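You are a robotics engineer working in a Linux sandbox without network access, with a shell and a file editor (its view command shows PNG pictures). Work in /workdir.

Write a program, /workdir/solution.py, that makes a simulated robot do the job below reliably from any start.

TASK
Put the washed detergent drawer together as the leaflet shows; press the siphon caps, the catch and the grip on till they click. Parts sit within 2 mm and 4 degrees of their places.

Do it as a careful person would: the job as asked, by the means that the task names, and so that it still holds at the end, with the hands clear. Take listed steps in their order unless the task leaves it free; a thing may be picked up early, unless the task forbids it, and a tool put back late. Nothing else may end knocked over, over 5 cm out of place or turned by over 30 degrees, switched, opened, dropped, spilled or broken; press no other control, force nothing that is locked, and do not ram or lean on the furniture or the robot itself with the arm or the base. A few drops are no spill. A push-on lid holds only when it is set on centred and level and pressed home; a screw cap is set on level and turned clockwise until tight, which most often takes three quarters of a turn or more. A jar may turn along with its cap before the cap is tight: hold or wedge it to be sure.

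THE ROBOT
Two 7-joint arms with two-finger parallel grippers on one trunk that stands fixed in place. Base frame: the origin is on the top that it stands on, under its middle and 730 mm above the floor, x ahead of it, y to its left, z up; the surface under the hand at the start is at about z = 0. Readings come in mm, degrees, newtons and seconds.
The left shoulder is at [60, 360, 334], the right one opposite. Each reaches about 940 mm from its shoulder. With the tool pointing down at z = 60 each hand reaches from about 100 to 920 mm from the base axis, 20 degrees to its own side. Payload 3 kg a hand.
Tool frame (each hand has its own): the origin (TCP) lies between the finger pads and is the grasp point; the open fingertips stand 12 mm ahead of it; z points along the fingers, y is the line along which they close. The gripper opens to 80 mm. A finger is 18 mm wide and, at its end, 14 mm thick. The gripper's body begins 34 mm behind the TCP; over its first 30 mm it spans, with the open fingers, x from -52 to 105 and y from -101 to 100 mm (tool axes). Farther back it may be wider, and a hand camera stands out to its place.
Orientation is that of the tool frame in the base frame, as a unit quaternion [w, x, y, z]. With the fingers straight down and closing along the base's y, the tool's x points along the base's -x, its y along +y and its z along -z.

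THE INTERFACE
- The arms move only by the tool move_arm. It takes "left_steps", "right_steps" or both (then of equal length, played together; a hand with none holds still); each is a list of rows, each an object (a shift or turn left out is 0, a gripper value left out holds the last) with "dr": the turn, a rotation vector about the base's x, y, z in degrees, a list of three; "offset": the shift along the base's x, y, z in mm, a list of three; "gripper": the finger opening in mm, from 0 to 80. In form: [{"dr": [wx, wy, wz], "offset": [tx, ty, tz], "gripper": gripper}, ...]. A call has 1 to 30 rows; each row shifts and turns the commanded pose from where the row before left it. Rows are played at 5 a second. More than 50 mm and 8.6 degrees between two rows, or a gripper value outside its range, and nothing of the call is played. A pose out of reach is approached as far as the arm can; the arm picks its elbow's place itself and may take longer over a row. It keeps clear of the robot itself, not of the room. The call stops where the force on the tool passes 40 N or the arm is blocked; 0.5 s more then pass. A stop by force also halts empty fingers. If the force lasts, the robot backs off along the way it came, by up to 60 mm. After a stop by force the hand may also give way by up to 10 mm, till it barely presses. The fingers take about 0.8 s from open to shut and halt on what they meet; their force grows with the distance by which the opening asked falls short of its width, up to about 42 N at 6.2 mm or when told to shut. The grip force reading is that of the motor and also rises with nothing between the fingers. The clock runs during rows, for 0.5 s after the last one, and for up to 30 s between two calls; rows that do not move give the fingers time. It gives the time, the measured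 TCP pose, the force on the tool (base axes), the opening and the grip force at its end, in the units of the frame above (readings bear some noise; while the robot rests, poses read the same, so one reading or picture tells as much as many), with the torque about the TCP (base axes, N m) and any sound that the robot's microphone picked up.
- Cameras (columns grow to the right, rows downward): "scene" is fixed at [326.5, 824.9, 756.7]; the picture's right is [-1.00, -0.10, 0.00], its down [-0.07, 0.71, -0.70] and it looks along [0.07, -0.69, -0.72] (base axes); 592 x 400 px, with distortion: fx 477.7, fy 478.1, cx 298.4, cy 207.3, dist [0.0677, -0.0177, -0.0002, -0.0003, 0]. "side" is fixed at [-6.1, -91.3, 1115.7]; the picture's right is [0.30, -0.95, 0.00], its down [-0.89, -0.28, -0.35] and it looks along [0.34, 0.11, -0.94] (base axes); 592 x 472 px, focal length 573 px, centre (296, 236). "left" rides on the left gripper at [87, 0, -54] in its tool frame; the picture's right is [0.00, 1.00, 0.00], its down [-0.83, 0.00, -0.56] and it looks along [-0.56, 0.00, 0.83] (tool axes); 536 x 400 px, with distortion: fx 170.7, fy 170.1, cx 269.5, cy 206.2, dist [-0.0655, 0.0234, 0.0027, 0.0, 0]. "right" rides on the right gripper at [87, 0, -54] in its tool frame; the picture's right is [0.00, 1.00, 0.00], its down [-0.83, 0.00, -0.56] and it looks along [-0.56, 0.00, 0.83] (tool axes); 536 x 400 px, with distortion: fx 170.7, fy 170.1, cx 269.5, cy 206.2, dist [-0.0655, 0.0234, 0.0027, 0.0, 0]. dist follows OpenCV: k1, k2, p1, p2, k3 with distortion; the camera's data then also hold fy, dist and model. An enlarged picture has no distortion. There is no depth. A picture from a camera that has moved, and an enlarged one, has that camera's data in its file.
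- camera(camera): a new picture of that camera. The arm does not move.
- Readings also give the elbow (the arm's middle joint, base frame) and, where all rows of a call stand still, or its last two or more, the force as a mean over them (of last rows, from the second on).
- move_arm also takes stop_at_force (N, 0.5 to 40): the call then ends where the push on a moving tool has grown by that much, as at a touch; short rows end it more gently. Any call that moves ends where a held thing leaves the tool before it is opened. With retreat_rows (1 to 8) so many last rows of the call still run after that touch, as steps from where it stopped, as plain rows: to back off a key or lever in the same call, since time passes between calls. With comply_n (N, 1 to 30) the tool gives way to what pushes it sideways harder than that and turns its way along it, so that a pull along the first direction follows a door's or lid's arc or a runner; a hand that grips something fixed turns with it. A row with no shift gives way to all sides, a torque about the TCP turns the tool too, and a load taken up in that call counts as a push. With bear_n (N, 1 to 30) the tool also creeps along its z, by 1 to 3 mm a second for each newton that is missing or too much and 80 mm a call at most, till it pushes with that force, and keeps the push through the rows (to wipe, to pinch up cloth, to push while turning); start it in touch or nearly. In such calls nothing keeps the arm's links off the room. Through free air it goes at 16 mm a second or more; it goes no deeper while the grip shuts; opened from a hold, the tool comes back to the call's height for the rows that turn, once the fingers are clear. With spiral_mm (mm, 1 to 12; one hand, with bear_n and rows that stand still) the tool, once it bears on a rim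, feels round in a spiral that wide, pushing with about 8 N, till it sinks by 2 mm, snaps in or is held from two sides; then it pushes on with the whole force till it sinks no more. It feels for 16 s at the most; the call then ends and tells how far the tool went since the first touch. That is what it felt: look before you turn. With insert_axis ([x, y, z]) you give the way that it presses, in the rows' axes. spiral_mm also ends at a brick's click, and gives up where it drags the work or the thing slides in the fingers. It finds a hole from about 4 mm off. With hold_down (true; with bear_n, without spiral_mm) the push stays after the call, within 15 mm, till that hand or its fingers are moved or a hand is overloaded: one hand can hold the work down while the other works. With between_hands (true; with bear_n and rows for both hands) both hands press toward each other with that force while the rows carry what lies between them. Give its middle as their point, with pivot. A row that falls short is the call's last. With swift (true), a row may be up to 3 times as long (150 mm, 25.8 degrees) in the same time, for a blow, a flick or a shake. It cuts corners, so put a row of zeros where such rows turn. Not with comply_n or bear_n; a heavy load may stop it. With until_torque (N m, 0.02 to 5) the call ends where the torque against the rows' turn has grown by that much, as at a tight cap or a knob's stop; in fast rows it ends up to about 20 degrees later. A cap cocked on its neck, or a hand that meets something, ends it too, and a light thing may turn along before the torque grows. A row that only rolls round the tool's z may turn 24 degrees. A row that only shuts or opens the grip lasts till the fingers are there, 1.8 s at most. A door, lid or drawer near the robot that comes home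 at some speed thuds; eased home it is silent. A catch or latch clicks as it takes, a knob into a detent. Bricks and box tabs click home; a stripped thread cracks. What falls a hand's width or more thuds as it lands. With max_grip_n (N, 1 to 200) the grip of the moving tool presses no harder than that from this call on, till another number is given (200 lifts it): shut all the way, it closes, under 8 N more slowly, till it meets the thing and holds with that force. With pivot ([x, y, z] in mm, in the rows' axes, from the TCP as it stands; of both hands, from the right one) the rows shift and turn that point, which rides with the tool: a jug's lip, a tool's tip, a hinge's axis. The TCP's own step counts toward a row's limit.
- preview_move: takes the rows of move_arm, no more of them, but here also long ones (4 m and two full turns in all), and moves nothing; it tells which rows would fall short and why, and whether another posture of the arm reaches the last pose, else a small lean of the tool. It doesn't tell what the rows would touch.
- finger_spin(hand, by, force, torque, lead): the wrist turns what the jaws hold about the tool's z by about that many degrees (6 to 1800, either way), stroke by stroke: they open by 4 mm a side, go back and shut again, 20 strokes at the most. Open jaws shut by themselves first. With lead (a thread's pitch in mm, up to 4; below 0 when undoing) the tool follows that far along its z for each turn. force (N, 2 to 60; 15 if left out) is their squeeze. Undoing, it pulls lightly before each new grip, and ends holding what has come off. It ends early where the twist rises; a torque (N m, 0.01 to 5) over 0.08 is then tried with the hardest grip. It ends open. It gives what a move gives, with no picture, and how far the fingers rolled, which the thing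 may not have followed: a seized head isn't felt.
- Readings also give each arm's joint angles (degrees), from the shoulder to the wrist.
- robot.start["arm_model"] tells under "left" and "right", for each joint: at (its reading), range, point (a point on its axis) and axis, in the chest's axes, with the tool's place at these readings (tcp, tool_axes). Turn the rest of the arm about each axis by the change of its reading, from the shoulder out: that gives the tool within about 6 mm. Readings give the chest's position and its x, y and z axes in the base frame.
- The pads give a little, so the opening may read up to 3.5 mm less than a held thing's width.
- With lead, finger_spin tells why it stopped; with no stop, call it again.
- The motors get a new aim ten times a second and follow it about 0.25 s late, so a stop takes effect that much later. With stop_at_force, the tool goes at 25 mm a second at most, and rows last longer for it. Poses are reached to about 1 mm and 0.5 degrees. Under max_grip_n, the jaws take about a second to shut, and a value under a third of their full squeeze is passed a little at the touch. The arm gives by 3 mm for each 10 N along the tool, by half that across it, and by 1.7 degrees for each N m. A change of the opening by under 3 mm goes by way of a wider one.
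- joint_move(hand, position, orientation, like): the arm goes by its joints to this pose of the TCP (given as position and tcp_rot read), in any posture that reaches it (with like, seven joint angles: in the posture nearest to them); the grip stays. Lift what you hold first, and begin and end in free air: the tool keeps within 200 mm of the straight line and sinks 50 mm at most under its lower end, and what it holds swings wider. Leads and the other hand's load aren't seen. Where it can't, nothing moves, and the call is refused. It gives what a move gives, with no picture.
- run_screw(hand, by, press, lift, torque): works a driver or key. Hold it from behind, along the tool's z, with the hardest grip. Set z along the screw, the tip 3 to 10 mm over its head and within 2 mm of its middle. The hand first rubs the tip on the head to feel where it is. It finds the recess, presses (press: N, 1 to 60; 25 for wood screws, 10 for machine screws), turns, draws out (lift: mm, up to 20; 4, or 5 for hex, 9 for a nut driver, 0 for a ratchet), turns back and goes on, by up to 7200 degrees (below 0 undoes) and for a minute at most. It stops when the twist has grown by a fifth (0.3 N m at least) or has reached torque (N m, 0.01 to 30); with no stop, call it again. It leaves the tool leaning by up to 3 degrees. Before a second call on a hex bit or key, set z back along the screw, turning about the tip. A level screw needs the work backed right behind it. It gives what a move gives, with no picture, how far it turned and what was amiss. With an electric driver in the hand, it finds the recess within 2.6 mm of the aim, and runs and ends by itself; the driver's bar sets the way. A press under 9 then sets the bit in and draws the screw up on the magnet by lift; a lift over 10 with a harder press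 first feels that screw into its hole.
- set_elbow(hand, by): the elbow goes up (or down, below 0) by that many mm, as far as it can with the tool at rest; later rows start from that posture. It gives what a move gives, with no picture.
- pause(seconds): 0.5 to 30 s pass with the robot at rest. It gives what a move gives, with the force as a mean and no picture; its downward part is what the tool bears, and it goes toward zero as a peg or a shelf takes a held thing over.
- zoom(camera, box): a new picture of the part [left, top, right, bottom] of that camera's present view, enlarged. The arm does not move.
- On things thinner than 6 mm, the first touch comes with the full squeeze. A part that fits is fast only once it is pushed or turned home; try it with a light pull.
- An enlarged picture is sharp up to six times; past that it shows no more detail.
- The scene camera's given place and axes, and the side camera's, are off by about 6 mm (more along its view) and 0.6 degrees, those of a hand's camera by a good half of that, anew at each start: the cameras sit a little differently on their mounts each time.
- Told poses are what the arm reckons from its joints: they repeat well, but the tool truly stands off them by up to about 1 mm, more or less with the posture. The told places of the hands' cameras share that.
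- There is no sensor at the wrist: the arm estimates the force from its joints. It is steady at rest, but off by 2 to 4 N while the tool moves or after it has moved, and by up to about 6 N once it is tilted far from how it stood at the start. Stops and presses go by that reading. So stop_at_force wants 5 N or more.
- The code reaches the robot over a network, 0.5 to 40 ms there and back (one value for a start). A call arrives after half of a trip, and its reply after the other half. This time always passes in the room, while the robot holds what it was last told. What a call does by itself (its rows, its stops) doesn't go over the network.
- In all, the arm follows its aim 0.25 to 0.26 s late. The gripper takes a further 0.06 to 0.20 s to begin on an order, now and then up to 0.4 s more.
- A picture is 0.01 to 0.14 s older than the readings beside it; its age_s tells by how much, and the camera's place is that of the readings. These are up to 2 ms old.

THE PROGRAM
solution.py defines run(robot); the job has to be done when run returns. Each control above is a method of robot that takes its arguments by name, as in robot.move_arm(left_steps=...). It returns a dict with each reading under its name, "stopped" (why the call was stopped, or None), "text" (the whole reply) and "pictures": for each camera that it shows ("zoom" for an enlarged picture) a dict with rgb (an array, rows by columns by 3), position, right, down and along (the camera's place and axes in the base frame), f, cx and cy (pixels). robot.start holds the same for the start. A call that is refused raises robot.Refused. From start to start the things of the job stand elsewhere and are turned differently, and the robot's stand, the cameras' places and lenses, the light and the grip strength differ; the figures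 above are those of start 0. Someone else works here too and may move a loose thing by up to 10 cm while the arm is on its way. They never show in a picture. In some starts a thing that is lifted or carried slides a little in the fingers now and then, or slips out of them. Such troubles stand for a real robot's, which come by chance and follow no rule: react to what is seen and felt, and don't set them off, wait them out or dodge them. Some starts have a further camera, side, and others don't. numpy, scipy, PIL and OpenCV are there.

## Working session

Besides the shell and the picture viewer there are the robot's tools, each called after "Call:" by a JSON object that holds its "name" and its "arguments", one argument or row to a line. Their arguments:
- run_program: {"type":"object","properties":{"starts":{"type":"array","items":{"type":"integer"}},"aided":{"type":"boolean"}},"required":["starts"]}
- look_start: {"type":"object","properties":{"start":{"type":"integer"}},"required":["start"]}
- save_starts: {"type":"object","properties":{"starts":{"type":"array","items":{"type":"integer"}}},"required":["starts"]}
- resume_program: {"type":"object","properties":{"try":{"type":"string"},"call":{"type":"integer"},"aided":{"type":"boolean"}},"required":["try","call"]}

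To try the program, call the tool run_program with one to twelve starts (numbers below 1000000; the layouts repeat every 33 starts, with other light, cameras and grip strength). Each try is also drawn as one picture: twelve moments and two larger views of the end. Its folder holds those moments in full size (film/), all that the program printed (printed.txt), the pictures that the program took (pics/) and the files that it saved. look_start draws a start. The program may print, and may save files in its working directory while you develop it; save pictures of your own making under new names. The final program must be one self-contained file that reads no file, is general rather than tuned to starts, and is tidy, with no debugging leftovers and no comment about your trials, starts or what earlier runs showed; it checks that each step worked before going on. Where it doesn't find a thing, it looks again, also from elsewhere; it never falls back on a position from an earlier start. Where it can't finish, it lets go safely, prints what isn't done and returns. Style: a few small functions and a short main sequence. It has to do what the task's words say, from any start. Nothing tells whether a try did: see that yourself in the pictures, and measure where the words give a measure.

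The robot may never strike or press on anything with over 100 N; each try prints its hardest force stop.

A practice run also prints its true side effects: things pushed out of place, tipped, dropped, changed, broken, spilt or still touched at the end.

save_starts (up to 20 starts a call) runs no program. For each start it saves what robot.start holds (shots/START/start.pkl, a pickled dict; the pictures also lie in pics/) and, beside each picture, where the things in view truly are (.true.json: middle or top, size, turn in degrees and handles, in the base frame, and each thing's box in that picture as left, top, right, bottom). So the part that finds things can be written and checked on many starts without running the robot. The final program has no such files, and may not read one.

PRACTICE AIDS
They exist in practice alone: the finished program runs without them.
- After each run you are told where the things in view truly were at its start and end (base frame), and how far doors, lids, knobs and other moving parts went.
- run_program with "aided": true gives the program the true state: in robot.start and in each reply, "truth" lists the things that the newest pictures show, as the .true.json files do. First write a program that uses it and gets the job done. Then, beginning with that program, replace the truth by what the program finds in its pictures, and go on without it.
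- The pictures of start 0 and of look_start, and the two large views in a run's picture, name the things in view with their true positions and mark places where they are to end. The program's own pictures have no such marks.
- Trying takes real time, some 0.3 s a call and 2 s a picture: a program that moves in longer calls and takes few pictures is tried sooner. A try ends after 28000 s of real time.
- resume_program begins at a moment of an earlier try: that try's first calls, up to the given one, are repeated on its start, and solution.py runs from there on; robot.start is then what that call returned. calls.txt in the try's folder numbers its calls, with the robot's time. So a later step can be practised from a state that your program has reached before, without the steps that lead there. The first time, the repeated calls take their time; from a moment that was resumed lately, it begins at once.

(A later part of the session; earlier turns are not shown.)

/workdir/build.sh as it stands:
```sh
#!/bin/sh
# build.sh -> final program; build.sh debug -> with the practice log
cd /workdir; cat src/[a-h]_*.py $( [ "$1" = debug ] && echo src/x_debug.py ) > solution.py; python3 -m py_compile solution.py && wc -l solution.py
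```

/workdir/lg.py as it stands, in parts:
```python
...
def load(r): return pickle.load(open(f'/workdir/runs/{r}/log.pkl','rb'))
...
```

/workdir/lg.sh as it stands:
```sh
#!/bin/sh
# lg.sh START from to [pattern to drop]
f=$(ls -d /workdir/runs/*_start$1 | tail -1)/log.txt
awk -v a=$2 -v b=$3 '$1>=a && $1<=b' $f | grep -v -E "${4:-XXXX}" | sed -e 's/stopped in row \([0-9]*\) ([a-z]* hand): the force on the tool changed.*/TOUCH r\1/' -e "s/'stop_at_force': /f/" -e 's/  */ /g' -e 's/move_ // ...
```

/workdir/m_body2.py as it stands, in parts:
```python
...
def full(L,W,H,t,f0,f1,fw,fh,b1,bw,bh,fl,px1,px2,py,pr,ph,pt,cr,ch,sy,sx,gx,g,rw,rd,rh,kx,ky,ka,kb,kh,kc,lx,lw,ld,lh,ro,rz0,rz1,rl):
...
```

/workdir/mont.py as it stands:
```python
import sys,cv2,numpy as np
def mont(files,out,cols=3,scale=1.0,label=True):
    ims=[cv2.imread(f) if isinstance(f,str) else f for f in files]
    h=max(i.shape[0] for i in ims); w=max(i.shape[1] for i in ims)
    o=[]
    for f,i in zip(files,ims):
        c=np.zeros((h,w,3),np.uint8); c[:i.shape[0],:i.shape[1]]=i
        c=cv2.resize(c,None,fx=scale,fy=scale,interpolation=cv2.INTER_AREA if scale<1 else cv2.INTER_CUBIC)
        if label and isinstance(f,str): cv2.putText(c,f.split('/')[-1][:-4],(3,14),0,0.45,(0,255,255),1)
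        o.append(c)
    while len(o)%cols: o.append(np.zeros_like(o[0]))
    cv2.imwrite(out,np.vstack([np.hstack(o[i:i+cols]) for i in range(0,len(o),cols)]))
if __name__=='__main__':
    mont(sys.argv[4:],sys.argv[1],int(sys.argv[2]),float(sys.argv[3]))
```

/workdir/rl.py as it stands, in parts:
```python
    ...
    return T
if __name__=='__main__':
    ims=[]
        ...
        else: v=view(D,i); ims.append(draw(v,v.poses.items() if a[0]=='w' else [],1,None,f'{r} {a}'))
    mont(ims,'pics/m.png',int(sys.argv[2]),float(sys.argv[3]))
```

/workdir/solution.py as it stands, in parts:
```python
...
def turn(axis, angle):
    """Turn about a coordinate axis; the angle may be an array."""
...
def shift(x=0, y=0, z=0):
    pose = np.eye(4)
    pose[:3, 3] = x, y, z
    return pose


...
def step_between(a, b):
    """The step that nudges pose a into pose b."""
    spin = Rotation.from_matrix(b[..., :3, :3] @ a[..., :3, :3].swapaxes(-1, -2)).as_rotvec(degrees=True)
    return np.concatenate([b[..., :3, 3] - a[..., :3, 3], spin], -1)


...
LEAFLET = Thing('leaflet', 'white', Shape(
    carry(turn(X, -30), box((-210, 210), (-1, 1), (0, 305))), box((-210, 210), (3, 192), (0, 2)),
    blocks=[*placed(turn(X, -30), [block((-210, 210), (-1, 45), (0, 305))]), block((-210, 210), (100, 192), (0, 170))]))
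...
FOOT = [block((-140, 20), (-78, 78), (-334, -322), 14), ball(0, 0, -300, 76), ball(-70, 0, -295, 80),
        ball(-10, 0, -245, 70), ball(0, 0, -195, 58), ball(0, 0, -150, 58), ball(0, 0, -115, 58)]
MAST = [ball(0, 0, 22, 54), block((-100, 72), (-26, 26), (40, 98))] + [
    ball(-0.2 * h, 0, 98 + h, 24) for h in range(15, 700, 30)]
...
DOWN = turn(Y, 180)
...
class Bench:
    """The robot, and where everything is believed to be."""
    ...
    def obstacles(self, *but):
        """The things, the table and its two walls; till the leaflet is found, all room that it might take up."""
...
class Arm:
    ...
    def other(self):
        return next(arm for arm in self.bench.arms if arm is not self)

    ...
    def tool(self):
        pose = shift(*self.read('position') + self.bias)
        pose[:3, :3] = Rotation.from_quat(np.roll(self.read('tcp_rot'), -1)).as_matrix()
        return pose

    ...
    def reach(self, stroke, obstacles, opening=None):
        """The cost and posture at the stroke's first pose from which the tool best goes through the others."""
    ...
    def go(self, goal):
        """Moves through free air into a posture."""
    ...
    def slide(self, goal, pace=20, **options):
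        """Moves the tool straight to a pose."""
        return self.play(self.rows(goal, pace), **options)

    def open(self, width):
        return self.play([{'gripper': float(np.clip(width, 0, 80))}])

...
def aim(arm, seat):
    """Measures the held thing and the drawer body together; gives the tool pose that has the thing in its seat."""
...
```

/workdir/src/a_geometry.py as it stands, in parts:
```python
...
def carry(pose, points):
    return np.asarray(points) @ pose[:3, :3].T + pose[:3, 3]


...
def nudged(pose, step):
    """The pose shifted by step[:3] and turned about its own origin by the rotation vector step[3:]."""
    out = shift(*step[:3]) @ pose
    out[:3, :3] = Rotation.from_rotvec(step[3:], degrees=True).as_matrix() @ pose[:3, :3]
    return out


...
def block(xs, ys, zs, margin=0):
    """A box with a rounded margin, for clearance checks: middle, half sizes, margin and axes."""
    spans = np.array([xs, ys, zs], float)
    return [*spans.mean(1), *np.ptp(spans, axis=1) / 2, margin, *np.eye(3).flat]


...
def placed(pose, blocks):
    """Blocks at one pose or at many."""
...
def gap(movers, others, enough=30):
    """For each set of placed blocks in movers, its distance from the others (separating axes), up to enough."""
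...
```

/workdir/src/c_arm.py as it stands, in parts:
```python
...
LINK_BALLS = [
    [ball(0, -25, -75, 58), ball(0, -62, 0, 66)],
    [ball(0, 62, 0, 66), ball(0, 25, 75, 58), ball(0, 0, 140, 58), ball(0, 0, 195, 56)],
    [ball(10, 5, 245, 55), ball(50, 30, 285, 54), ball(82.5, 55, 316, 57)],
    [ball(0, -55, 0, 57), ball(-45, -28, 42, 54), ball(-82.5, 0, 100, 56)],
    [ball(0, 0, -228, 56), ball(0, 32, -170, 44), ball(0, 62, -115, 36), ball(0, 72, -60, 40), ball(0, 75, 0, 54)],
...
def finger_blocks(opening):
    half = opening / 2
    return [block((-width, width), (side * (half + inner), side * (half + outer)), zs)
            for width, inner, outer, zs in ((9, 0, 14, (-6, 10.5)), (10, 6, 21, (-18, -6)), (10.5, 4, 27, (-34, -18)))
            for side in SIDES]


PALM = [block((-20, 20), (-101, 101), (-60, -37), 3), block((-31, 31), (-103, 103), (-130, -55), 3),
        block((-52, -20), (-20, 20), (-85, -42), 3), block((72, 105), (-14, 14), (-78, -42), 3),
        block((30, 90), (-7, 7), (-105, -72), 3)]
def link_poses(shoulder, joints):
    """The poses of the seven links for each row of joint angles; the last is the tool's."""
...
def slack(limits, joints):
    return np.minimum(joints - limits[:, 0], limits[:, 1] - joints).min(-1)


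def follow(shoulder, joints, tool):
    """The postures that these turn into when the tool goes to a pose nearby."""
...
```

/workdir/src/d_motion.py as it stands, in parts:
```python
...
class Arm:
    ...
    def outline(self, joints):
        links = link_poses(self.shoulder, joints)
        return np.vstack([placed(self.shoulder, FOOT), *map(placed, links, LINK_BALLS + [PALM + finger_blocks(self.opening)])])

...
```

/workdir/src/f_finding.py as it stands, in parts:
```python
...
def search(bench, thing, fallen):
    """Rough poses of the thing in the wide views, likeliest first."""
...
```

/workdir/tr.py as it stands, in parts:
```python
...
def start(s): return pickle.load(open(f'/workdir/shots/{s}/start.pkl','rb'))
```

```bash
cd /workdir && echo 70; ./lg.sh 70 158 170 'joint|go '; echo 68; ./lg.sh 68 294 302 'joint'; echo 86; ./lg.sh 86 316 325 'joint| fit [0-9]+ view [0-9]+ release catch match 0.[0-3]'|tail -14; for s in 67 68 69 70 74 76 78 84 85 86 87 92; do echo $s $(grep " grab . move" runs/011_start$s/log.txt | sed 's/.* w //' | awk 'NR%2==0{printf "%s ",$1}' | cut -c1-90); done
```

```text
70
 163 335 fit 49 view 36 liquid gate match 0.31 moved [ 0.4 4.6 0.1 -0. 0.2 0.1] [237.6 429.2 6.1] yaw -90.3 tilt 0.2
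 164 335 grab l 1 [0 0 0] -> [238.2, 424.5, 119.1] F [1.3, 0.9, 1.2] w 19.5 
 165 337 approach l 6 [ 0.6 4. -28.9] {f12} -> [237.8, 425.4, 113.5] F [1.0, 1.2, 2.3] w 19.5 left hand out of reach, approached as far as the arm can: row 2 (row 2: the arm would meet the r
 166 338 approach l 9 [ 1. 3.1 -41.3] {f12} -> [237.7, 425.4, 113.5] F [1.1, 1.2, 2.3] w 19.5 left hand out of reach, approached as far as the arm can: row 1 (row 1: the arm would meet the r
 167 338 approach l 11 [ 1. 3.1 -53.3] {f12} -> [237.7, 425.4, 113.5] F [1.1, 1.2, 2.2] w 19.5 left hand out of reach, approached as far as the arm can: row 1 (row 1: the arm would meet the 
 168 339 grab l 1 [0 0 0] -> [237.7, 425.4, 113.5] F [1.2, 1.1, 2.2] w 0.0 
 169 340 release l 1 [0 0 0] -> [237.7, 425.4, 113.4] F [1.1, 1.2, 2.4] w 19.8 
 170 342 < FAILED pick left : the fingers missed the liquid gate
 170 342 > next_move liquid gate
 170 342 > inspect liquid gate
68
 294 514 grab r 1 [0 0 0] -> [101.7, 107.5, 108.7] F [-1.8, -1.2, -0.4] w 19.2 
 295 516 approach r 7 [ 0.8 9.8 -29.9] {f12} -> [101.4, 117.4, 78.8] F [-1.9, -1.0, 0.0] w 19.2 
 296 518 approach r 4 [ 0.2 -4.7 -17.4] {f12} -> [102.7, 112.4, 62.0] F [-1.8, 0.5, -0.4] w 19.2 
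 297 519 approach r 3 [ -1.6 -2.8 -12.2] {f12} -> [101.1, 110.0, 48.8] F [-1.3, 0.3, 0.5] w 19.2 
 298 520 truth short divider (202.0, 62.0, 28.0) -10.0 0
 298 520 grab r 1 [0 0 0] -> [101.1, 110.0, 48.8] F [-1.2, -0.2, -0.3] w 5.5 
 299 521 truth liquid gate (125.0, 25.0, 35.0) 171.0 0
 299 521 release r 1 [0 0 0] -> [101.0, 109.9, 48.8] F [-0.6, 0.1, 0.4] w 19.6 
 300 522 release r 6 [ 2.4 15.3 58. ] -> [102.8, 123.2, 98.9] F [-0.8, 0.5, -0.1] w 19.6 right hand out of reach, approached as far as the arm can: row 5 (row 5: the arm would meet the other
 300 523 > inspect drawer body
 302 525 fit 123 view 66 drawer body match 0.45 moved [ 0.3 -0.7 -0.2 -0.2 -0. 0.2] [165. 67.1 -0.2] yaw -99.3 tilt 0.2
 302 525 fit 124 view 66 drawer body match 0.34 moved [ 5. 27.7 -0.3 -0.1 -0. 0.2] [164.9 67.1 -0.3] yaw 80.7 tilt 0.1
 302 525 fit 125 view 66 drawer body match 0.44 moved [ 0.1 -0.1 -0.1 -0.2 -0. -0. ] [165. 67. -0.1] yaw -99.3 tilt 0.2
 302 525 fit 126 view 66 drawer body match 0.17 moved [-0. -0.2 -0.1 -0.1 -0. -0.1] [160.3 38.6 -0.1] yaw 80.7 tilt 0.1
 302 525 < inspect drawer body cpu 3 True
 302 525 < FAILED drag_body right : the fingers missed the drawer body
 302 525 > next_move front panel
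 302 525 < next_move front panel cpu 3 
 302 525 > drag_body right
86
 317 456 go l 5 [-11.1 -14.6 0.6] -> [211.1, -371.7, 74.2] F [1.1, 0.1, 1.9] w 79.8 left hand out of reach, approached as far as the arm can: row 1 (row 1: the arm would meet the other arm; 
 318 457 fit 116 view 57 release catch match 0.49 moved [-0.6 -0.5 -0.7 -0.1 0.1 -1.6] [ 197.8 -385.6 -0.7] yaw 128.4 tilt 0.1
 319 457 grab l 1 [0 0 0] -> [211.1, -371.7, 74.2] F [1.2, 0.3, 1.9] w 42.0 
 320 458 approach l 16 [-12. -14.7 -29. ] {f12} -> [211.1, -371.7, 74.2] F [1.1, 0.2, 2.3] w 42.0 
 321 462 approach l 16 [-12.1 -14.8 -47. ] {f12} -> [211.1, -371.7, 74.2] F [1.3, 0.1, 2.0] w 42.0 left hand out of reach, approached as far as the arm can: row 1 (row 1: the arm would meet 
 322 462 approach l 16 [-12.1 -14.8 -59. ] {f12} -> [211.1, -371.7, 74.2] F [1.3, 0.1, 1.9] w 42.0 left hand out of reach, approached as far as the arm can: row 1 (row 1: the arm would meet 
 323 463 grab l 1 [0 0 0] -> [211.1, -371.7, 74.2] F [1.1, 0.3, 2.1] w 0.0 
 324 465 release l 1 [0 0 0] -> [211.1, -371.7, 74.2] F [1.3, 0.3, 2.3] w 41.7 
 325 466 release l 5 [ 4.4 0.7 59.8] -> [215.4, -370.8, 133.9] F [0.5, -0.6, 0.2] w 79.8 
 325 468 < FAILED pick left : the fingers missed the release catch
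 325 468 > next_move release catch
 325 468 > inspect release catch
67 3.8 3.6 3.6 18.7 17.4 7.6 37.8 42.0 37.6 52.9
68 3.2 3.4 3.4 18.4 18.4 7.2 25.5 5.5 5.5 5.5 5.5 5.5 5.3 21.9 36.5
69 3.4 3.1 3.4 17.9 18.2 17.6 7.3 21.3 25.8 21.6 36.1
70 50.6 3.8 3.5 0.0 0.0 0.0 0.0 0.0 0.0 0.0 0.0 0.0 0.0 0.0 0.0 0.0 0.0 0.0 0.0 0.0 0.0 0.0 0
74 3.6
76 3.5 3.5 3.5 18.6 18.4 21.9 7.3 25.9 25.9 2.7 21.6 25.9 21.6 35.9
78 3.6 3.6 3.6 3.6 17.4 18.6 7.5 21.6 21.6 25.8 21.9 36.6
84 3.2 3.4 3.6 17.3 18.5 7.4 25.6 21.8 36.4
85 50.1 3.6 3.6 3.6 3.6 3.0 18.0 18.6 7.5 25.8 25.8 25.8 25.8 25.8 21.9 36.6
86 3.6 3.6 3.6 18.6 18.6 7.5 0.0 0.0 0.0 0.0 0.0 0.0 0.0 0.0 0.0 0.0 0.0 0.0 0.0 0.0 0.0 0.0
87 3.6 3.6
92 50.2 50.4 3.6 3.6 2.9
```

```bash
cd /workdir && cat runs/01[01]_start*/log.txt | grep -o -E "(row [0-9]+: [^;)]*|REFUSED.*)" | sed 's/row [0-9]*: //; s/[0-9.-]\+/N/g' | sort | uniq -c | sort -rn | cut -c1-250; for s in runs/01[01]_start*; do echo $s $(grep -c "out of reach" $s/log.txt) $(grep -c REFUSED $s/log.txt) $(grep "out of reach" $s/log.txt | awk '{print $3}' | sort | uniq -c); done; grep -m1 "out of reach" runs/011_start70/log.txt; head -5 runs/011_start70/calls.txt | cut -c1-300
```

```text
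    790 REFUSED joint_move it found no way there; nothing moved
    267 the arm would meet the other arm
    120 the arm would meet the robot's body
     18 joint N, N at its end (N is at the shoulder
      1 joint N at its end (N is at the shoulder
runs/010_start25 0 5
runs/010_start34 0 17
runs/010_start39 3 7 3 go
runs/010_start40 0 1
runs/010_start46 0 4
runs/010_start47 0 4
runs/011_start67 0 7
runs/011_start68 7 9 7 release
runs/011_start69 0 0
runs/011_start70 77 76 60 approach 17 release
runs/011_start74 0 0
runs/011_start76 0 1
runs/011_start78 0 13
runs/011_start84 4 14 2 approach 1 go 1 pick
runs/011_start85 0 5
runs/011_start86 268 567 55 approach 195 go 18 release
runs/011_start87 44 41 9 approach 9 feel_around 17 go 9 press_home
runs/011_start92 3 19 2 approach 1 go
 165   337    approach l move_ 6 [  0.6   4.  -28.9] {'stop_at_force': 12} -> [237.8, 425.4, 113.5] F [1.0, 1.2, 2.3] w 19.5 left hand out of reach, approached as far as the arm can: row 2 (row 2: the arm would meet the robot's body; short by 4.0 mm and 0.0 degrees)
1 1.0 s move_arm
2 1.9 s move_arm
3 4.0 s joint_move
4 5.0 s joint_move
5 6.1 s joint_move
```

```bash
cd /workdir && cp -r src src_run011
cat > src/p5.py <<'E'

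import pickle, time
def run(robot):
    b = Bench(robot); b.poses[LEAFLET] = shift(3000); out = []; rnd = np.random.default_rng(int(b.arms[0].tool[0, 3] * 10))
    for a in b.arms: a.slide(shift(-40, 0, 60) @ a.tool, 40)
    for a in b.arms: a.go(a.REST)
    for a, s in zip(b.arms, (1, -1)):
        for name, c in (('own', a.shoulder[:2, 3]), ('mast', (0, 0)), ('other', a.other.shoulder[:2, 3])):
            a.go(a.reach([shift(340, c[1] + 60 * s * (name != 'own'), 330) @ turn(Z, -s * 45 * (name != 'own')) @ DOWN], b.obstacles())[1])
            for k in range(260):
                way = turn(Z, rnd.uniform(-80, 80) if name == 'own' else s * rnd.uniform(-20, 100))[:3, X]
                lean = 0 if k < 170 else rnd.uniform(-60, 60)
                R = turn(Z, rnd.uniform(-150, 150) if k % 2 else rnd.choice([-90, 0, 90])) @ DOWN @ turn(Y, lean)
                z = rnd.uniform(10, 160) if k % 4 else rnd.uniform(160, 400)
                p = shift(*(np.append(c, z) + 310 * way)) @ R
                st = step_between(a.tool, p)
                rows = [{'offset': st[:3].tolist(), 'dr': st[3:].tolist()}] + [{'offset': (-10 * way).tolist()}] * 29
                try: r = robot.preview_move(**{a.name + '_steps': rows})
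                except robot.Refused as e: r = {'text': 'REFUSED %s' % e}
                out.append(dict(arm=a.name, name=name, p=p, way=way, joints=a.joints, other=a.other.joints, r={k: v for k, v in r.items() if k != 'pictures'}))
    pickle.dump((out, {k: v for k, v in robot.start.items()}), open('log.pkl', 'wb'))
E
cat src/[a-h]_*.py src/p5.py > solution.py
```

```text
(no output)
```

Call:
{"name": "run_program", "arguments": {
  "starts": [70],
  "aided": true
}}

```text
start 70: the program ran to its end; ended at 59 s after 1577 calls; force stops 0; side effects: none; picture: runs/012_start70/film.png
truly, at the start (base frame, mm): detergent drawer body middle [229.0, 136.0, 28.0], turned -68.0 degrees; long divider middle [410.0, 457.0, 6.0], turned 92.0 degrees; short divider middle [298.0, 425.0, 29.0], turned -90.0 degrees; liquid gate middle [238.0, 425.0, 37.0], turned -90.0 degrees; filling cover middle [275.0, -183.0, 11.0], turned -93.0 degrees; front panel middle [442.0, -115.0, 41.0], turned -93.0 degrees; siphon cap middle [633.0, -113.0, 20.0], turned -7.0 degrees; siphon cap middle [152.0, -114.0, 20.0], turned -29.0 degrees; pull grip middle [122.0, -220.0, 8.0], turned 172.0 degrees; release catch middle [456.0, -186.0, 15.0], turned 93.0 degrees; leaflet middle [542.0, 156.0, 133.0], turned -99.0 degrees
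truly, at the end (base frame, mm): detergent drawer body middle [229.0, 136.0, 28.0], turned -68.0 degrees; long divider middle [410.0, 457.0, 6.0], turned 92.0 degrees; short divider middle [298.0, 425.0, 29.0], turned -90.0 degrees; liquid gate middle [238.0, 425.0, 37.0], turned -90.0 degrees; filling cover middle [275.0, -183.0, 11.0], turned -93.0 degrees; front panel middle [442.0, -115.0, 41.0], turned -93.0 degrees; siphon cap middle [633.0, -113.0, 20.0], turned -7.0 degrees; siphon cap middle [152.0, -114.0, 20.0], turned -29.0 degrees; pull grip middle [122.0, -220.0, 8.0], turned 172.0 degrees; release catch middle [456.0, -186.0, 15.0], turned 93.0 degrees; leaflet middle [542.0, 156.0, 133.0], turned -99.0 degrees
```

```bash
cd /workdir && ./build.sh debug; python3 - <<'E'
import pickle
o,S=pickle.load(open('/workdir/runs/012_start70/log.pkl','rb'))
print(len(o),o[0]['r'].keys())
for i in (0,1,300,600): print(o[i]['r']['text'][:420],'...',o[i]['r']['text'][-300:]); print()
print(S['arm_model']['left']['point'][0],S['chest position'])
E
```

```text
1538 solution.py
1560 dict_keys(['stopped', 'text', 'left hand would fall short', 'truth'])
left hand would fall short: row 19, 20, 21, 22, 23, 24, 25, 26, 27, 28, 29, 30 (row 19: the arm would meet the robot's body; short by 10.0 mm and 0.0 degrees; no clear posture reaches the last pose from here) ... left hand would fall short: row 19, 20, 21, 22, 23, 24, 25, 26, 27, 28, 29, 30 (row 19: the arm would meet the robot's body; short by 10.0 mm and 0.0 degrees; no clear posture reaches the last pose from here)

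left hand would fall short: row 10, 11, 12, 13, 14, 15, 16, 17, 18, 19, 20, 21, 22, 23, 24, 25, 26, 27, 28, 29, 30 (row 10: joint 4 at its end (1 is at the shoulder); short by 11.0 mm and 0.0 degrees; no clear posture reaches the last pose from here) ... left hand would fall short: row 10, 11, 12, 13, 14, 15, 16, 17, 18, 19, 20, 21, 22, 23, 24, 25, 26, 27, 28, 29, 30 (row 10: joint 4 at its end (1 is at the shoulder); short by 11.0 mm and 0.0 degrees; no clear posture reaches the last pose from here)

left hand would fall short: row 27, 28, 29, 30 (row 27: the arm would meet the robot's body; short by 4.0 mm and 0.0 degrees; no clear posture reaches the last pose from here; it does with the tool turned by [0.0, 30.0, 0.0] degrees about the base axes) ... left hand would fall short: row 27, 28, 29, 30 (row 27: the arm would meet the robot's body; short by 4.0 mm and 0.0 degrees; no clear posture reaches the last pose from here; it does with the tool turned by [0.0, 30.0, 0.0] degrees about the base axes)

left hand would fall short: row 17, 18, 19, 20, 21, 22, 23, 24, 25, 26, 27, 28, 29, 30 (row 17: the arm would meet the other arm; short by 10.0 mm and 0.0 degrees; no clear posture reaches the last pose from here) ... left hand would fall short: row 17, 18, 19, 20, 21, 22, 23, 24, 25, 26, 27, 28, 29, 30 (row 17: the arm would meet the other arm; short by 10.0 mm and 0.0 degrees; no clear posture reaches the last pose from here)

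[60.0, 360.0, 0.0] [0.0, 0.0, 333.9]
```

```bash
cd /workdir && cat > ko.py <<'E'
from ds import *
import re,collections
o,S=pickle.load(open('/workdir/runs/012_start70/log.pkl','rb'))
r=R(); r.start=S; B=Bench(r); DATA=[]; cnt=collections.Counter(); sh=collections.Counter()
for d in o:
    m=re.search(r'\(row (\d+): ([^;]*); short by ([\d.]+) mm and ([\d.]+)',d['r']['text'])
    why=m and re.sub(r'\(.*','',m[2]); cnt[d['name'],why,m and int(m[1])>2]+=1
    if m and int(m[1])>2 and 'meet' in why:
        sh[m[3]]+=1; a=B.arms[d['arm']=='right']
        DATA.append(dict(arm=a,name=d['name'],why=why,way=d['way'],tool=shift(*-d['way']*((int(m[1])-1)*10-float(m[3])))@d['p'],start=d['p'],joints=d['joints'],other=d['other'],
          c=np.append({'own':a.shoulder[:2,3],'mast':(0,0),'other':a.other.shoulder[:2,3]}[d['name']],0)))
if __name__=='__main__':
    for k in sorted(cnt,key=str): print(k,cnt[k])
    print(sh)
    ims=[]
    for name in ('own','other','mast'):
      for lo,hi in ((10,80),(80,160),(160,400)):
        im=np.full((440,380,3),255,np.uint8); px=lambda p:(np.column_stack([130+p[:,0],220-p[:,1]])*16).astype(np.int32)
        for x in range(-100,250,50): cv2.line(im,(130+x,0),(130+x,440),(225,225,225) if x else (150,150,255))
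        for y in range(-200,250,50): cv2.line(im,(0,220+y),(380,220+y),(225,225,225) if y else (150,150,255))
        for d in DATA:
            t=d['tool']
            if d['name']==name and t[2,2]<-.999 and lo<t[2,3]<hi:
                cv2.polylines(im,[px(carry(t,[(0,-101,0),(0,101,0)])-d['c'])],False,(0,0,0),1,16,4); cv2.circle(im,tuple(px(carry(t,[(105,0,0)])-d['c'])[0]),32,(0,0,255),-1,16,4)
        cv2.putText(im,f'{name} z{lo}-{hi}',(3,14),0,.5,(255,0,0)); ims.append(im)
    mont(ims,'pics/m.png',3,0.9)
E
python3 ko.py
```

```text
('mast', "the arm would meet the robot's body", False) 53
('mast', "the arm would meet the robot's body", True) 238
('mast', 'joint 1, 5 at its end ', True) 1
('mast', 'joint 1, 7 at its end ', True) 1
('mast', 'joint 2 at its end ', False) 1
('mast', 'joint 2, 4 at its end ', False) 174
('mast', 'joint 2, 4 at its end ', True) 2
('mast', 'joint 2, 4, 7 at its end ', True) 1
('mast', 'joint 2, 7 at its end ', True) 1
('mast', 'joint 4 at its end ', False) 29
('mast', 'joint 4 at its end ', True) 2
('mast', 'joint 4, 5 at its end ', True) 1
('mast', 'joint 4, 5, 7 at its end ', True) 1
('mast', 'joint 4, 7 at its end ', False) 3
('mast', 'joint 5 at its end ', True) 3
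('mast', 'joint 7 at its end ', False) 2
('mast', 'joint 7 at its end ', True) 4
('mast', 'the arm would meet the other arm', True) 1
('mast', None, None) 2
('other', "the arm would meet the robot's body", False) 111
('other', "the arm would meet the robot's body", True) 143
('other', 'joint 1, 7 at its end ', False) 2
('other', 'joint 7 at its end ', False) 13
('other', 'the arm is stretched', False) 69
('other', 'the arm is stretched', True) 1
('other', 'the arm would meet the other arm', False) 24
('other', 'the arm would meet the other arm', True) 157
('own', "the arm would meet the robot's body", False) 32
('own', "the arm would meet the robot's body", True) 183
('own', 'joint 1, 4 at its end ', True) 4
('own', 'joint 2 at its end ', True) 2
('own', 'joint 2, 4 at its end ', False) 27
('own', 'joint 2, 4 at its end ', True) 55
('own', 'joint 2, 4, 7 at its end ', True) 2
('own', 'joint 2, 7 at its end ', True) 2
('own', 'joint 3, 4 at its end ', True) 1
('own', 'joint 4 at its end ', False) 5
('own', 'joint 4 at its end ', True) 191
('own', 'joint 4, 6 at its end ', True) 1
('own', 'joint 4, 7 at its end ', False) 1
('own', 'joint 4, 7 at its end ', True) 10
('own', 'joint 7 at its end ', False) 4
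Counter({'10.0': 130, '9.0': 118, '4.0': 88, '5.0': 85, '6.0': 83, '11.0': 67, '8.0': 48, '12.0': 48, '7.0': 33, '13.0': 21, '3.0': 1})
```

View /workdir/pics/m.png

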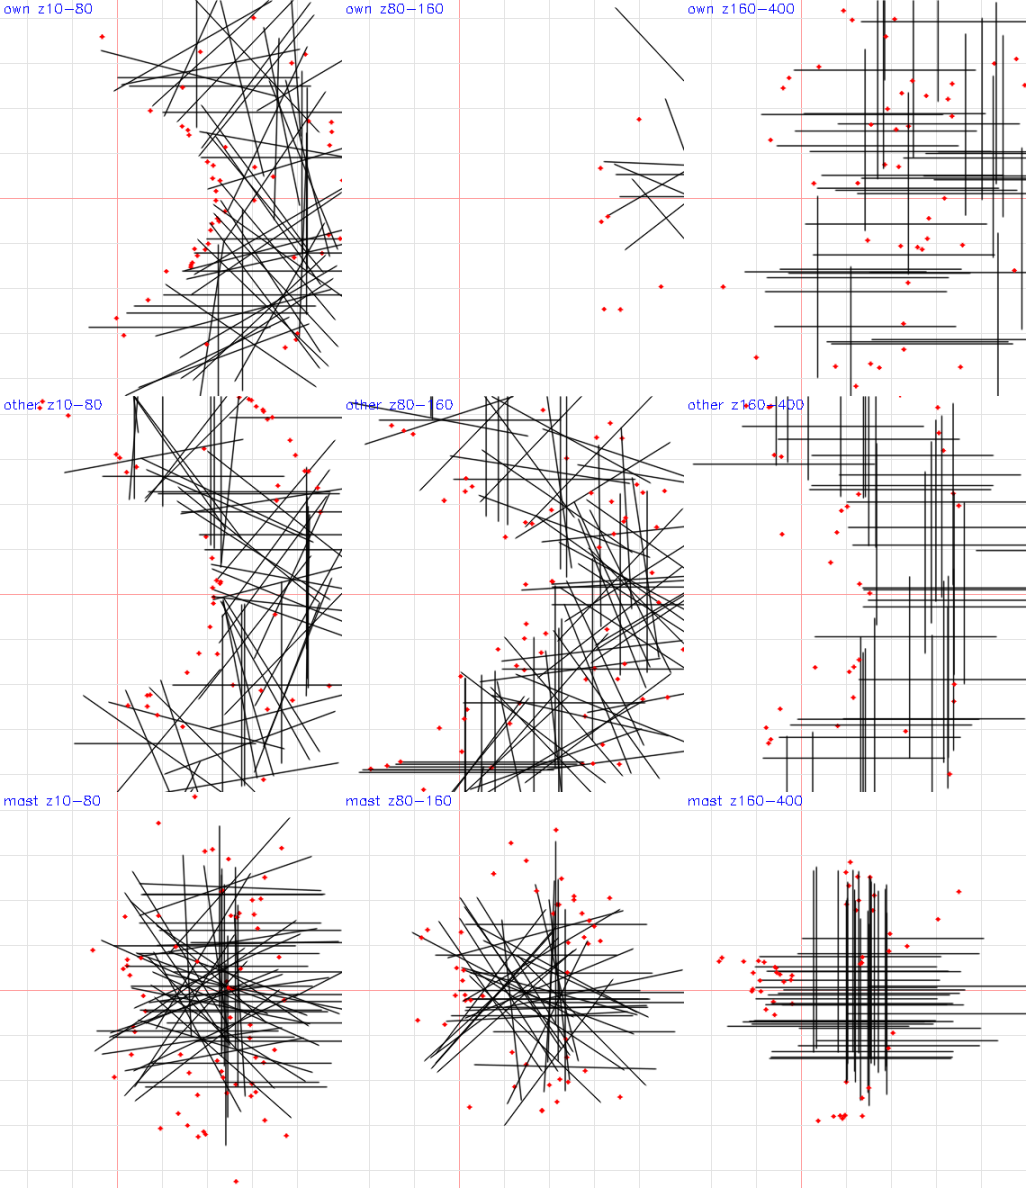

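```bash
cd /workdir && cat > ko2.py <<'E'
from ko import *
def post(d):
    a=d['arm']; j=d['joints'][None]; t0=link_poses(a.shoulder,j[0])[-1]
    for p,q in ((t0,d['start']),(d['start'],d['tool'])):
        st=step_between(p,q)
        for s in np.linspace(0,1,8)[1:]: j=follow(a.shoulder,j,nudged(p,st*s))
    return j[0]
for d in DATA: d['q']=post(d)
if __name__=='__main__':
    ims=[]
    for f in (lambda p:(p[0],p[1]),lambda p:(np.hypot(p[0],p[1]),p[2]-200),lambda p:(p[0],p[2]-200)):
        im=np.full((440,380,3),255,np.uint8)
        for x in range(-100,250,50): cv2.line(im,(130+x,0),(130+x,440),(225,225,225) if x else (150,150,255))
        for y in range(-200,250,50): cv2.line(im,(0,220+y),(380,220+y),(225,225,225) if y else (150,150,255))
        for d in DATA:
            if d['name']!='own' and 'body' in d['why'] and d['tool'][2,2]<-.999:
                u,v=f(d['tool'][:3,3]*(1,np.sign(d['arm'].shoulder[1,3]),1)); cv2.circle(im,(int(130+u),int(220-v)),2,(0,0,255) if d['name']=='mast' else (255,0,0),-1)
        ims.append(im)
    mont(ims,'pics/m.png',3,0.9)
    for d in [d for d in DATA if d['name']=='mast' and d['arm'].name=='left'][:25]:
        L=link_poses(d['arm'].shoulder,d['q']); print(d['tool'][:3,3].round(),d['tool'][:3,0].round(1),'wrist',L[5][:3,3].round(),'elbow',L[3][:3,3].round(),d['q'].round(),d['way'].round(1)[:2])
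E
python3 ko2.py
```

```text
[111. -10. 104.] [-0.  1. -0.] wrist [ 99.  78. 311.] elbow [ 73. 276. 649.] [-59.   0. -23. 161.   1.  19.   7.] [ 1.  -0.1]
[ 77.  25. 239.] [-1.  0. -0.] wrist [ 42. 106. 446.] elbow [-61. 439. 627.] [-53. -37. -37. 162. -27.  52. -67.] [1.  0.3]
[ 61. -16. 324.] [-0.  1. -0.] wrist [ 41.  70. 531.] elbow [-22. 442. 639.] [-63. -33. -25. 149. -15.  62.  13.] [ 1.  -0.3]
[ 74.  39. 143.] [-0.  1. -0.] wrist [ 56. 125. 350.] elbow [ 24. 366. 658.] [-69. -17. -22. 170. -14.  26.  12.] [0.9 0.5]
[ 41.  -5. 128.] [ 0.7 -0.7 -0. ] wrist [ 41.  83. 335.] elbow [ 47. 310. 656.] [-77.  -6. -17. 163.  -4.  23. 132.] [ 1.  -0.1]
[ 57.  33. 208.] [-1.  0. -0.] wrist [ 25. 115. 415.] elbow [-54. 433. 631.] [-56. -34. -40. 166. -30.  46. -69.] [0.9 0.5]
[ 34.  -6. 136.] [ 0.8  0.6 -0. ] wrist [ 32.  82. 343.] elbow [ 37. 317. 657.] [-70.  -7. -26. 162.  -8.  25.  57.] [ 1.  -0.2]
[152.  -1.  77.] [-0.2 -1.  -0. ] wrist [146.  86. 284.] elbow [114. 253. 638.] [ -44.    7.  -28.  160.   15.   14. -165.] [ 1. -0.]
[178. -13. 103.] [-0. -1. -0.] wrist [158.  72. 310.] elbow [103. 270. 645.] [ -36.    4.  -35.  158.    6.   19. -167.] [ 1.  -0.1]
[ 60.  -1. 342.] [-1.  0. -0.] wrist [ 29.  81. 549.] elbow [-77. 454. 615.] [-51. -42. -35. 149. -24.  69. -69.] [ 1. -0.]
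[125. 115.  29.] [-0. -1. -0.] wrist [ 52. 164. 236.] elbow [101. 213. 622.] [ -58.   14.  -31.  173.  -55.   -9. -122.] [0.7 0.7]
[113.  19.  83.] [-0.  1. -0.] wrist [103. 107. 290.] elbow [ 79. 269. 647.] [-61.   2. -19. 166.   3.  13.   7.] [1.  0.2]
[ 99. -13. 126.] [ 0.4  0.9 -0. ] wrist [ 85.  74. 333.] elbow [ 56. 298. 655.] [-62.  -4. -23. 161.  -4.  23.  30.] [ 1.  -0.1]
[ 95. -15. 185.] [-1.  0. -0.] wrist [ 69.  69. 392.] elbow [  5. 353. 656.] [-52. -17. -35. 159. -17.  36. -73.] [ 1.  -0.2]
[109. -10. 111.] [-0.  1. -0.] wrist [ 96.  77. 318.] elbow [ 67. 283. 651.] [-59.  -1. -24. 161.  -1.  20.   8.] [ 1.  -0.1]
[89. 32. 38.] [-0.7 -0.7 -0. ] wrist [110. 118. 245.] elbow [ 97. 217. 625.] [ -72.   12.   -6.  165.   26.    3. -152.] [0.9 0.3]
[ 79. -16. 236.] [-0.  1. -0.] wrist [ 59.  69. 443.] elbow [  1. 396. 653.] [-63. -24. -26. 157. -14.  46.  14.] [ 1.  -0.2]
[115. -17.  78.] [ 0.2  1.  -0. ] wrist [112.  71. 285.] elbow [ 93. 244. 637.] [-62.   7. -18. 159.   9.  14.  13.] [ 1.  -0.1]
[ 73.  18. 119.] [-0.8 -0.5 -0. ] wrist [ 50. 103. 326.] elbow [ 21. 315. 655.] [ -46.   -9.  -46.  166.  -18.   21. -107.] [1.  0.2]
[ 53.  11. 363.] [-0.  1. -0.] wrist [ 31.  97. 570.] elbow [-41. 479. 621.] [-63. -41. -25. 149. -17.  71.  14.] [1.  0.2]
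[119.  17.  76.] [-1.  0. -0.] wrist [114. 105. 283.] elbow [ 93. 260. 643.] [-52.   4. -26. 165.  10.  12. -87.] [1.  0.1]
[ 75. -23.  58.] [ 0.8 -0.5 -0. ] wrist [ 86.  65. 265.] elbow [ 87. 218. 627.] [-72.  12. -12. 158.  13.  11. 116.] [ 1.  -0.3]
[286.  39.  45.] [ 0.5 -0.9 -0. ] wrist [261. 123. 252.] elbow [186. 252. 615.] [ -32.   16.  -17.  155.   26.   11. -191.] [1.  0.1]
[ 50.  -9. 365.] [-0.  1. -0.] wrist [ 31.  77. 572.] elbow [-31. 460. 631.] [-63. -37. -25. 145. -16.  70.  13.] [ 1.  -0.2]
[130. 107.  32.] [-0. -1. -0.] wrist [ 62. 163. 239.] elbow [ 91. 218. 626.] [ -65.   12.  -23.  173.  -48.   -6. -129.] [0.8 0.6]
```

View /workdir/pics/m.png

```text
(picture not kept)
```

```bash
cd /workdir && cat > ko3.py <<'E'
from ko2 import *
rows=collections.defaultdict(list)
for d in DATA:
    a=d['arm']; q=d['q']
    if slack(a.limits,q)<3: continue
    L=link_poses(a.shoulder,q); P=[*map(placed,L,LINK_BALLS)]
    mine={'palm':placed(L[6],PALM[:3]+finger_blocks(80)),'cam':placed(L[6],PALM[3:]),'wrist':P[5],'fore':P[4]}
    oth={'foot':placed(a.shoulder,FOOT),'l1':P[0],'l2':P[1],'mast':placed(np.eye(4),MAST[2:]),'ofoot':placed(a.other.shoulder,FOOT),'oarm':a.other.outline(d['other'])[len(FOOT):]}
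    g={(m,k):gap(x[None],y,150)[0] for m,x in mine.items() for k,y in oth.items() if (k[0]=='o')==('other' in d['why']) and (m,k)!=('fore','l2')}
    k=min(g,key=g.get); rows[k].append(g[k]); d['k']=k; d['g']=g[k]
if __name__=='__main__':
  for k,v in sorted(rows.items()): print(k,len(v),np.percentile(v,(0,10,25,50,75,90,100)).round())
  for d in sorted([d for d in DATA if d.get('k',' x')[1] in('foot','ofoot') and d['k'][0] in('palm','cam') and d['tool'][2,2]<-.999],key=lambda d:d['tool'][2,3])[::4]: print(d['k'],round(d['g']),(d['tool'][:3,3]-d['c']).round(),end=' | ')
E
python3 ko3.py
```

```text
('cam', 'foot') 3 [27. 27. 28. 29. 30. 31. 32.]
('cam', 'mast') 49 [-17. -14. -11.  -9.  -7.   6. 103.]
('cam', 'oarm') 18 [-17. -11. -10.  -2.   3.  11.  20.]
('cam', 'ofoot') 6 [10. 12. 15. 28. 40. 43. 43.]
('fore', 'l1') 1 [52. 52. 52. 52. 52. 52. 52.]
('fore', 'mast') 45 [-42. -17.   6.  88. 125. 133. 147.]
('fore', 'oarm') 20 [-39. -35. -27.  -5.   2.   6.  16.]
('palm', 'foot') 68 [  1. 118. 150. 150. 150. 150. 150.]
('palm', 'l1') 4 [-15. -13.  -9.   4.  16.  16.  17.]
('palm', 'l2') 8 [ 0.  1.  2.  8. 12. 16. 16.]
('palm', 'mast') 110 [-28. -20. -15. -11.   1.  14. 129.]
('palm', 'oarm') 61 [-28. -17.  -8.   4.  13.  22.  25.]
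('palm', 'ofoot') 5 [-24. -14.   2.  24.  38.  39.  40.]
('wrist', 'mast') 15 [-17. -11.  -3.  66. 102. 128. 145.]
('wrist', 'oarm') 32 [ 0.  4.  6. 15. 20. 21. 24.]
('palm', 'foot') 150 [151.  49.  11.] | ('palm', 'foot') 150 [202. -29.  19.] | ('palm', 'foot') 150 [203.  15.  28.] | ('palm', 'foot') 150 [173.  28.  38.] | ('palm', 'foot') 150 [125.  98.  45.] | ('palm', 'foot') 150 [ 189. -103.   53.] | ('palm', 'foot') 150 [171. -89.  65.] | ('palm', 'foot') 150 [182. -87.  66.] | ('palm', 'foot') 150 [ 163. -122.   90.] | ('palm', 'foot') 150 [204.   8.  99.] | ('palm', 'foot') 150 [162. -76. 105.] | ('cam', 'ofoot') 34 [190.   3. 133.] | 
```

```bash
cd /workdir && cat > t_s.py <<'E'
from ko3 import *
d=[d for d in DATA if d.get('g')==150][0]; a=d['arm']; L=link_poses(a.shoulder,d['q'])
print(a.name,d['name'],d['why'],d['tool'][:3,3],L[6][:3,3],d['q'],a.shoulder[:3,3],d['c'])
print(collections.Counter((d['name'],d['why'],d.get('k')) for d in DATA))
print([ (d['q'].round(), (d['tool'][:3,3]-d['c']).round()) for d in DATA if d['name']=='own'][:5], a.limits)
E
python3 t_s.py
```

```text
left other the arm would meet the robot's body [ 232.81 -332.4    37.61] [ 232.81 -332.4    37.61] [-53.59  56.91 -28.54  82.67  32.21  48.68 123.5 ] [ 60.  360.  333.9] [  60. -360.    0.]
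Counter({('own', "the arm would meet the robot's body", None): 160, ('mast', "the arm would meet the robot's body", ('palm', 'mast')): 98, ('mast', "the arm would meet the robot's body", None): 81, ('other', 'the arm would meet the other arm', ('palm', 'oarm')): 61, ('other', "the arm would meet the robot's body", ('palm', 'foot')): 61, ('mast', "the arm would meet the robot's body", ('cam', 'mast')): 48, ('other', "the arm would meet the robot's body", ('fore', 'mast')): 39, ('other', 'the arm would meet the other arm', ('wrist', 'oarm')): 31, ('other', "the arm would meet the robot's body", None): 20, ('other', 'the arm would meet the other arm', ('fore', 'oarm')): 20, ('other', 'the arm would meet the other arm', ('cam', 'oarm')): 18, ('other', 'the arm would meet the other arm', None): 16, ('other', "the arm would meet the robot's body", ('palm', 'mast')): 12, ('other', "the arm would meet the robot's body", ('wrist', 'mast')): 10, ('own', "the arm would meet the robot's body", ('palm', 'l2')): 8, ('own', "the arm would meet the robot's body", ('palm', 'foot')): 7, ('other', 'the arm would meet the other arm', ('cam', 'ofoot')): 6, ('mast', "the arm would meet the robot's body", ('fore', 'mast')): 6, ('mast', "the arm would meet the robot's body", ('wrist', 'mast')): 5, ('other', 'the arm would meet the other arm', ('palm', 'ofoot')): 5, ('own', "the arm would meet the robot's body", ('palm', 'l1')): 4, ('own', "the arm would meet the robot's body", ('cam', 'foot')): 3, ('own', "the arm would meet the robot's body", ('fore', 'l1')): 1, ('mast', 'the arm would meet the other arm', ('wrist', 'oarm')): 1, ('other', "the arm would meet the robot's body", ('cam', 'mast')): 1})
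[(array([  8., -97.,  20., 172.,  21., 105., 100.]), array([104.,  94., 335.])), (array([ -0.,   6., -20., 189.,  -8., -14., 127.]), array([177., -57.,  41.])), (array([ -2., -23.,  -5., 180.,  -5.,  22.,  -2.]), array([263., -26., 126.])), (array([-41.,  19.,  12., 181.,  11., -20., -11.]), array([ 180., -115.,   11.])), (array([  -6.,   14.,   14.,  169., -129.,    5.,  227.]), array([151.,  96.,  27.]))] [[-164.  164.]
 [ -99.   99.]
 [-164.  164.]
 [   6.  174.]
 [-164.  164.]
 [ -33.  179.]
 [-119.  209.]]
```

```bash
cd /workdir && cat > ko4.py <<'E'
from ko import *
Dd=[d for d in DATA if 'body' in d['why'] and d['name']!='mast' and d['tool'][2,3]<160]
T=np.array([shift(*-d['c'])@d['tool'] for d in Dd])
far=gap(placed(np.array([d['tool'] for d in Dd]),PALM),placed(np.eye(4),MAST),100)
F0=placed(shift(z=334),FOOT)
g=gap(placed(T,PALM+finger_blocks(80)),F0,150); ok=(g<70)&(far>40); T=T[ok]; names=np.array([d['name'] for d in Dd])[ok]
print(len(g),ok.sum())
gp=gap(placed(T,PALM[:3]+finger_blocks(80)),F0,150); gc=gap(placed(T,PALM[3:]),F0,150)
for nm in ('own','other'):
  for lab,m,v in (('palm',gp<gc,gp),('cam',gc<=gp,gc)):
    for lo,hi in ((0,35),(35,60),(60,90),(90,120),(120,160)):
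        s=m&(T[:,2,3]>lo)&(T[:,2,3]<=hi)&(names==nm)
        if s.any(): print(nm,lab,lo,s.sum(),np.percentile(v[s],(0,25,50,75,100)).round())
def model(x): return np.array([block((-140,x[0]),(-abs(x[1]),abs(x[1])),(-50,x[2]),x[3])])
def res(x): return np.minimum(gap(placed(T,PALM[:3]+finger_blocks(80)),model(x),150),gap(placed(T,PALM[3:]),model(x),150)-x[4])
for x0 in ([10,10,60,80,0],[50,50,120,40,0],[70,90,140,10,0]):
    s=least_squares(res,x0,loss='soft_l1',f_scale=3,diff_step=1e-2); print(s.x,s.cost,np.percentile(res(s.x),(0,5,25,50,75,90,95,100)).round())
E
python3 ko4.py
```

```text
250 211
own palm 0 39 [ 1. 19. 22. 27. 43.]
own palm 35 14 [19. 25. 29. 33. 60.]
own palm 60 4 [32. 34. 36. 38. 41.]
own palm 90 2 [26. 33. 40. 48. 55.]
own palm 120 6 [34. 35. 37. 41. 64.]
own cam 0 18 [17. 22. 29. 31. 33.]
own cam 35 7 [29. 35. 38. 39. 41.]
own cam 60 1 [22. 22. 22. 22. 22.]
own cam 90 1 [29. 29. 29. 29. 29.]
own cam 120 1 [37. 37. 37. 37. 37.]
other palm 0 23 [ 5. 21. 24. 26. 31.]
other palm 35 22 [21. 26. 29. 31. 38.]
other palm 60 18 [28. 30. 33. 38. 41.]
other palm 90 29 [14. 32. 38. 41. 45.]
other palm 120 6 [ 4.  7. 13. 31. 39.]
other cam 0 2 [26. 29. 32. 34. 37.]
other cam 35 9 [35. 38. 41. 45. 50.]
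other cam 60 8 [ 8. 36. 43. 45. 45.]
other cam 120 1 [5. 5. 5. 5. 5.]
[-11.87   0.   144.16 100.25  10.55] 3028.06388242798 [-36. -15.  -7.   0.   5.   9.  10.  32.]
[  3.72   3.19 127.62  88.2    7.58] 2773.937617078965 [-24. -13.  -5.   0.   5.   9.  12.  32.]
[  3.73   3.2  127.66  88.18   7.58] 2773.945731634413 [-24. -13.  -5.   0.   5.   9.  12.  32.]
```

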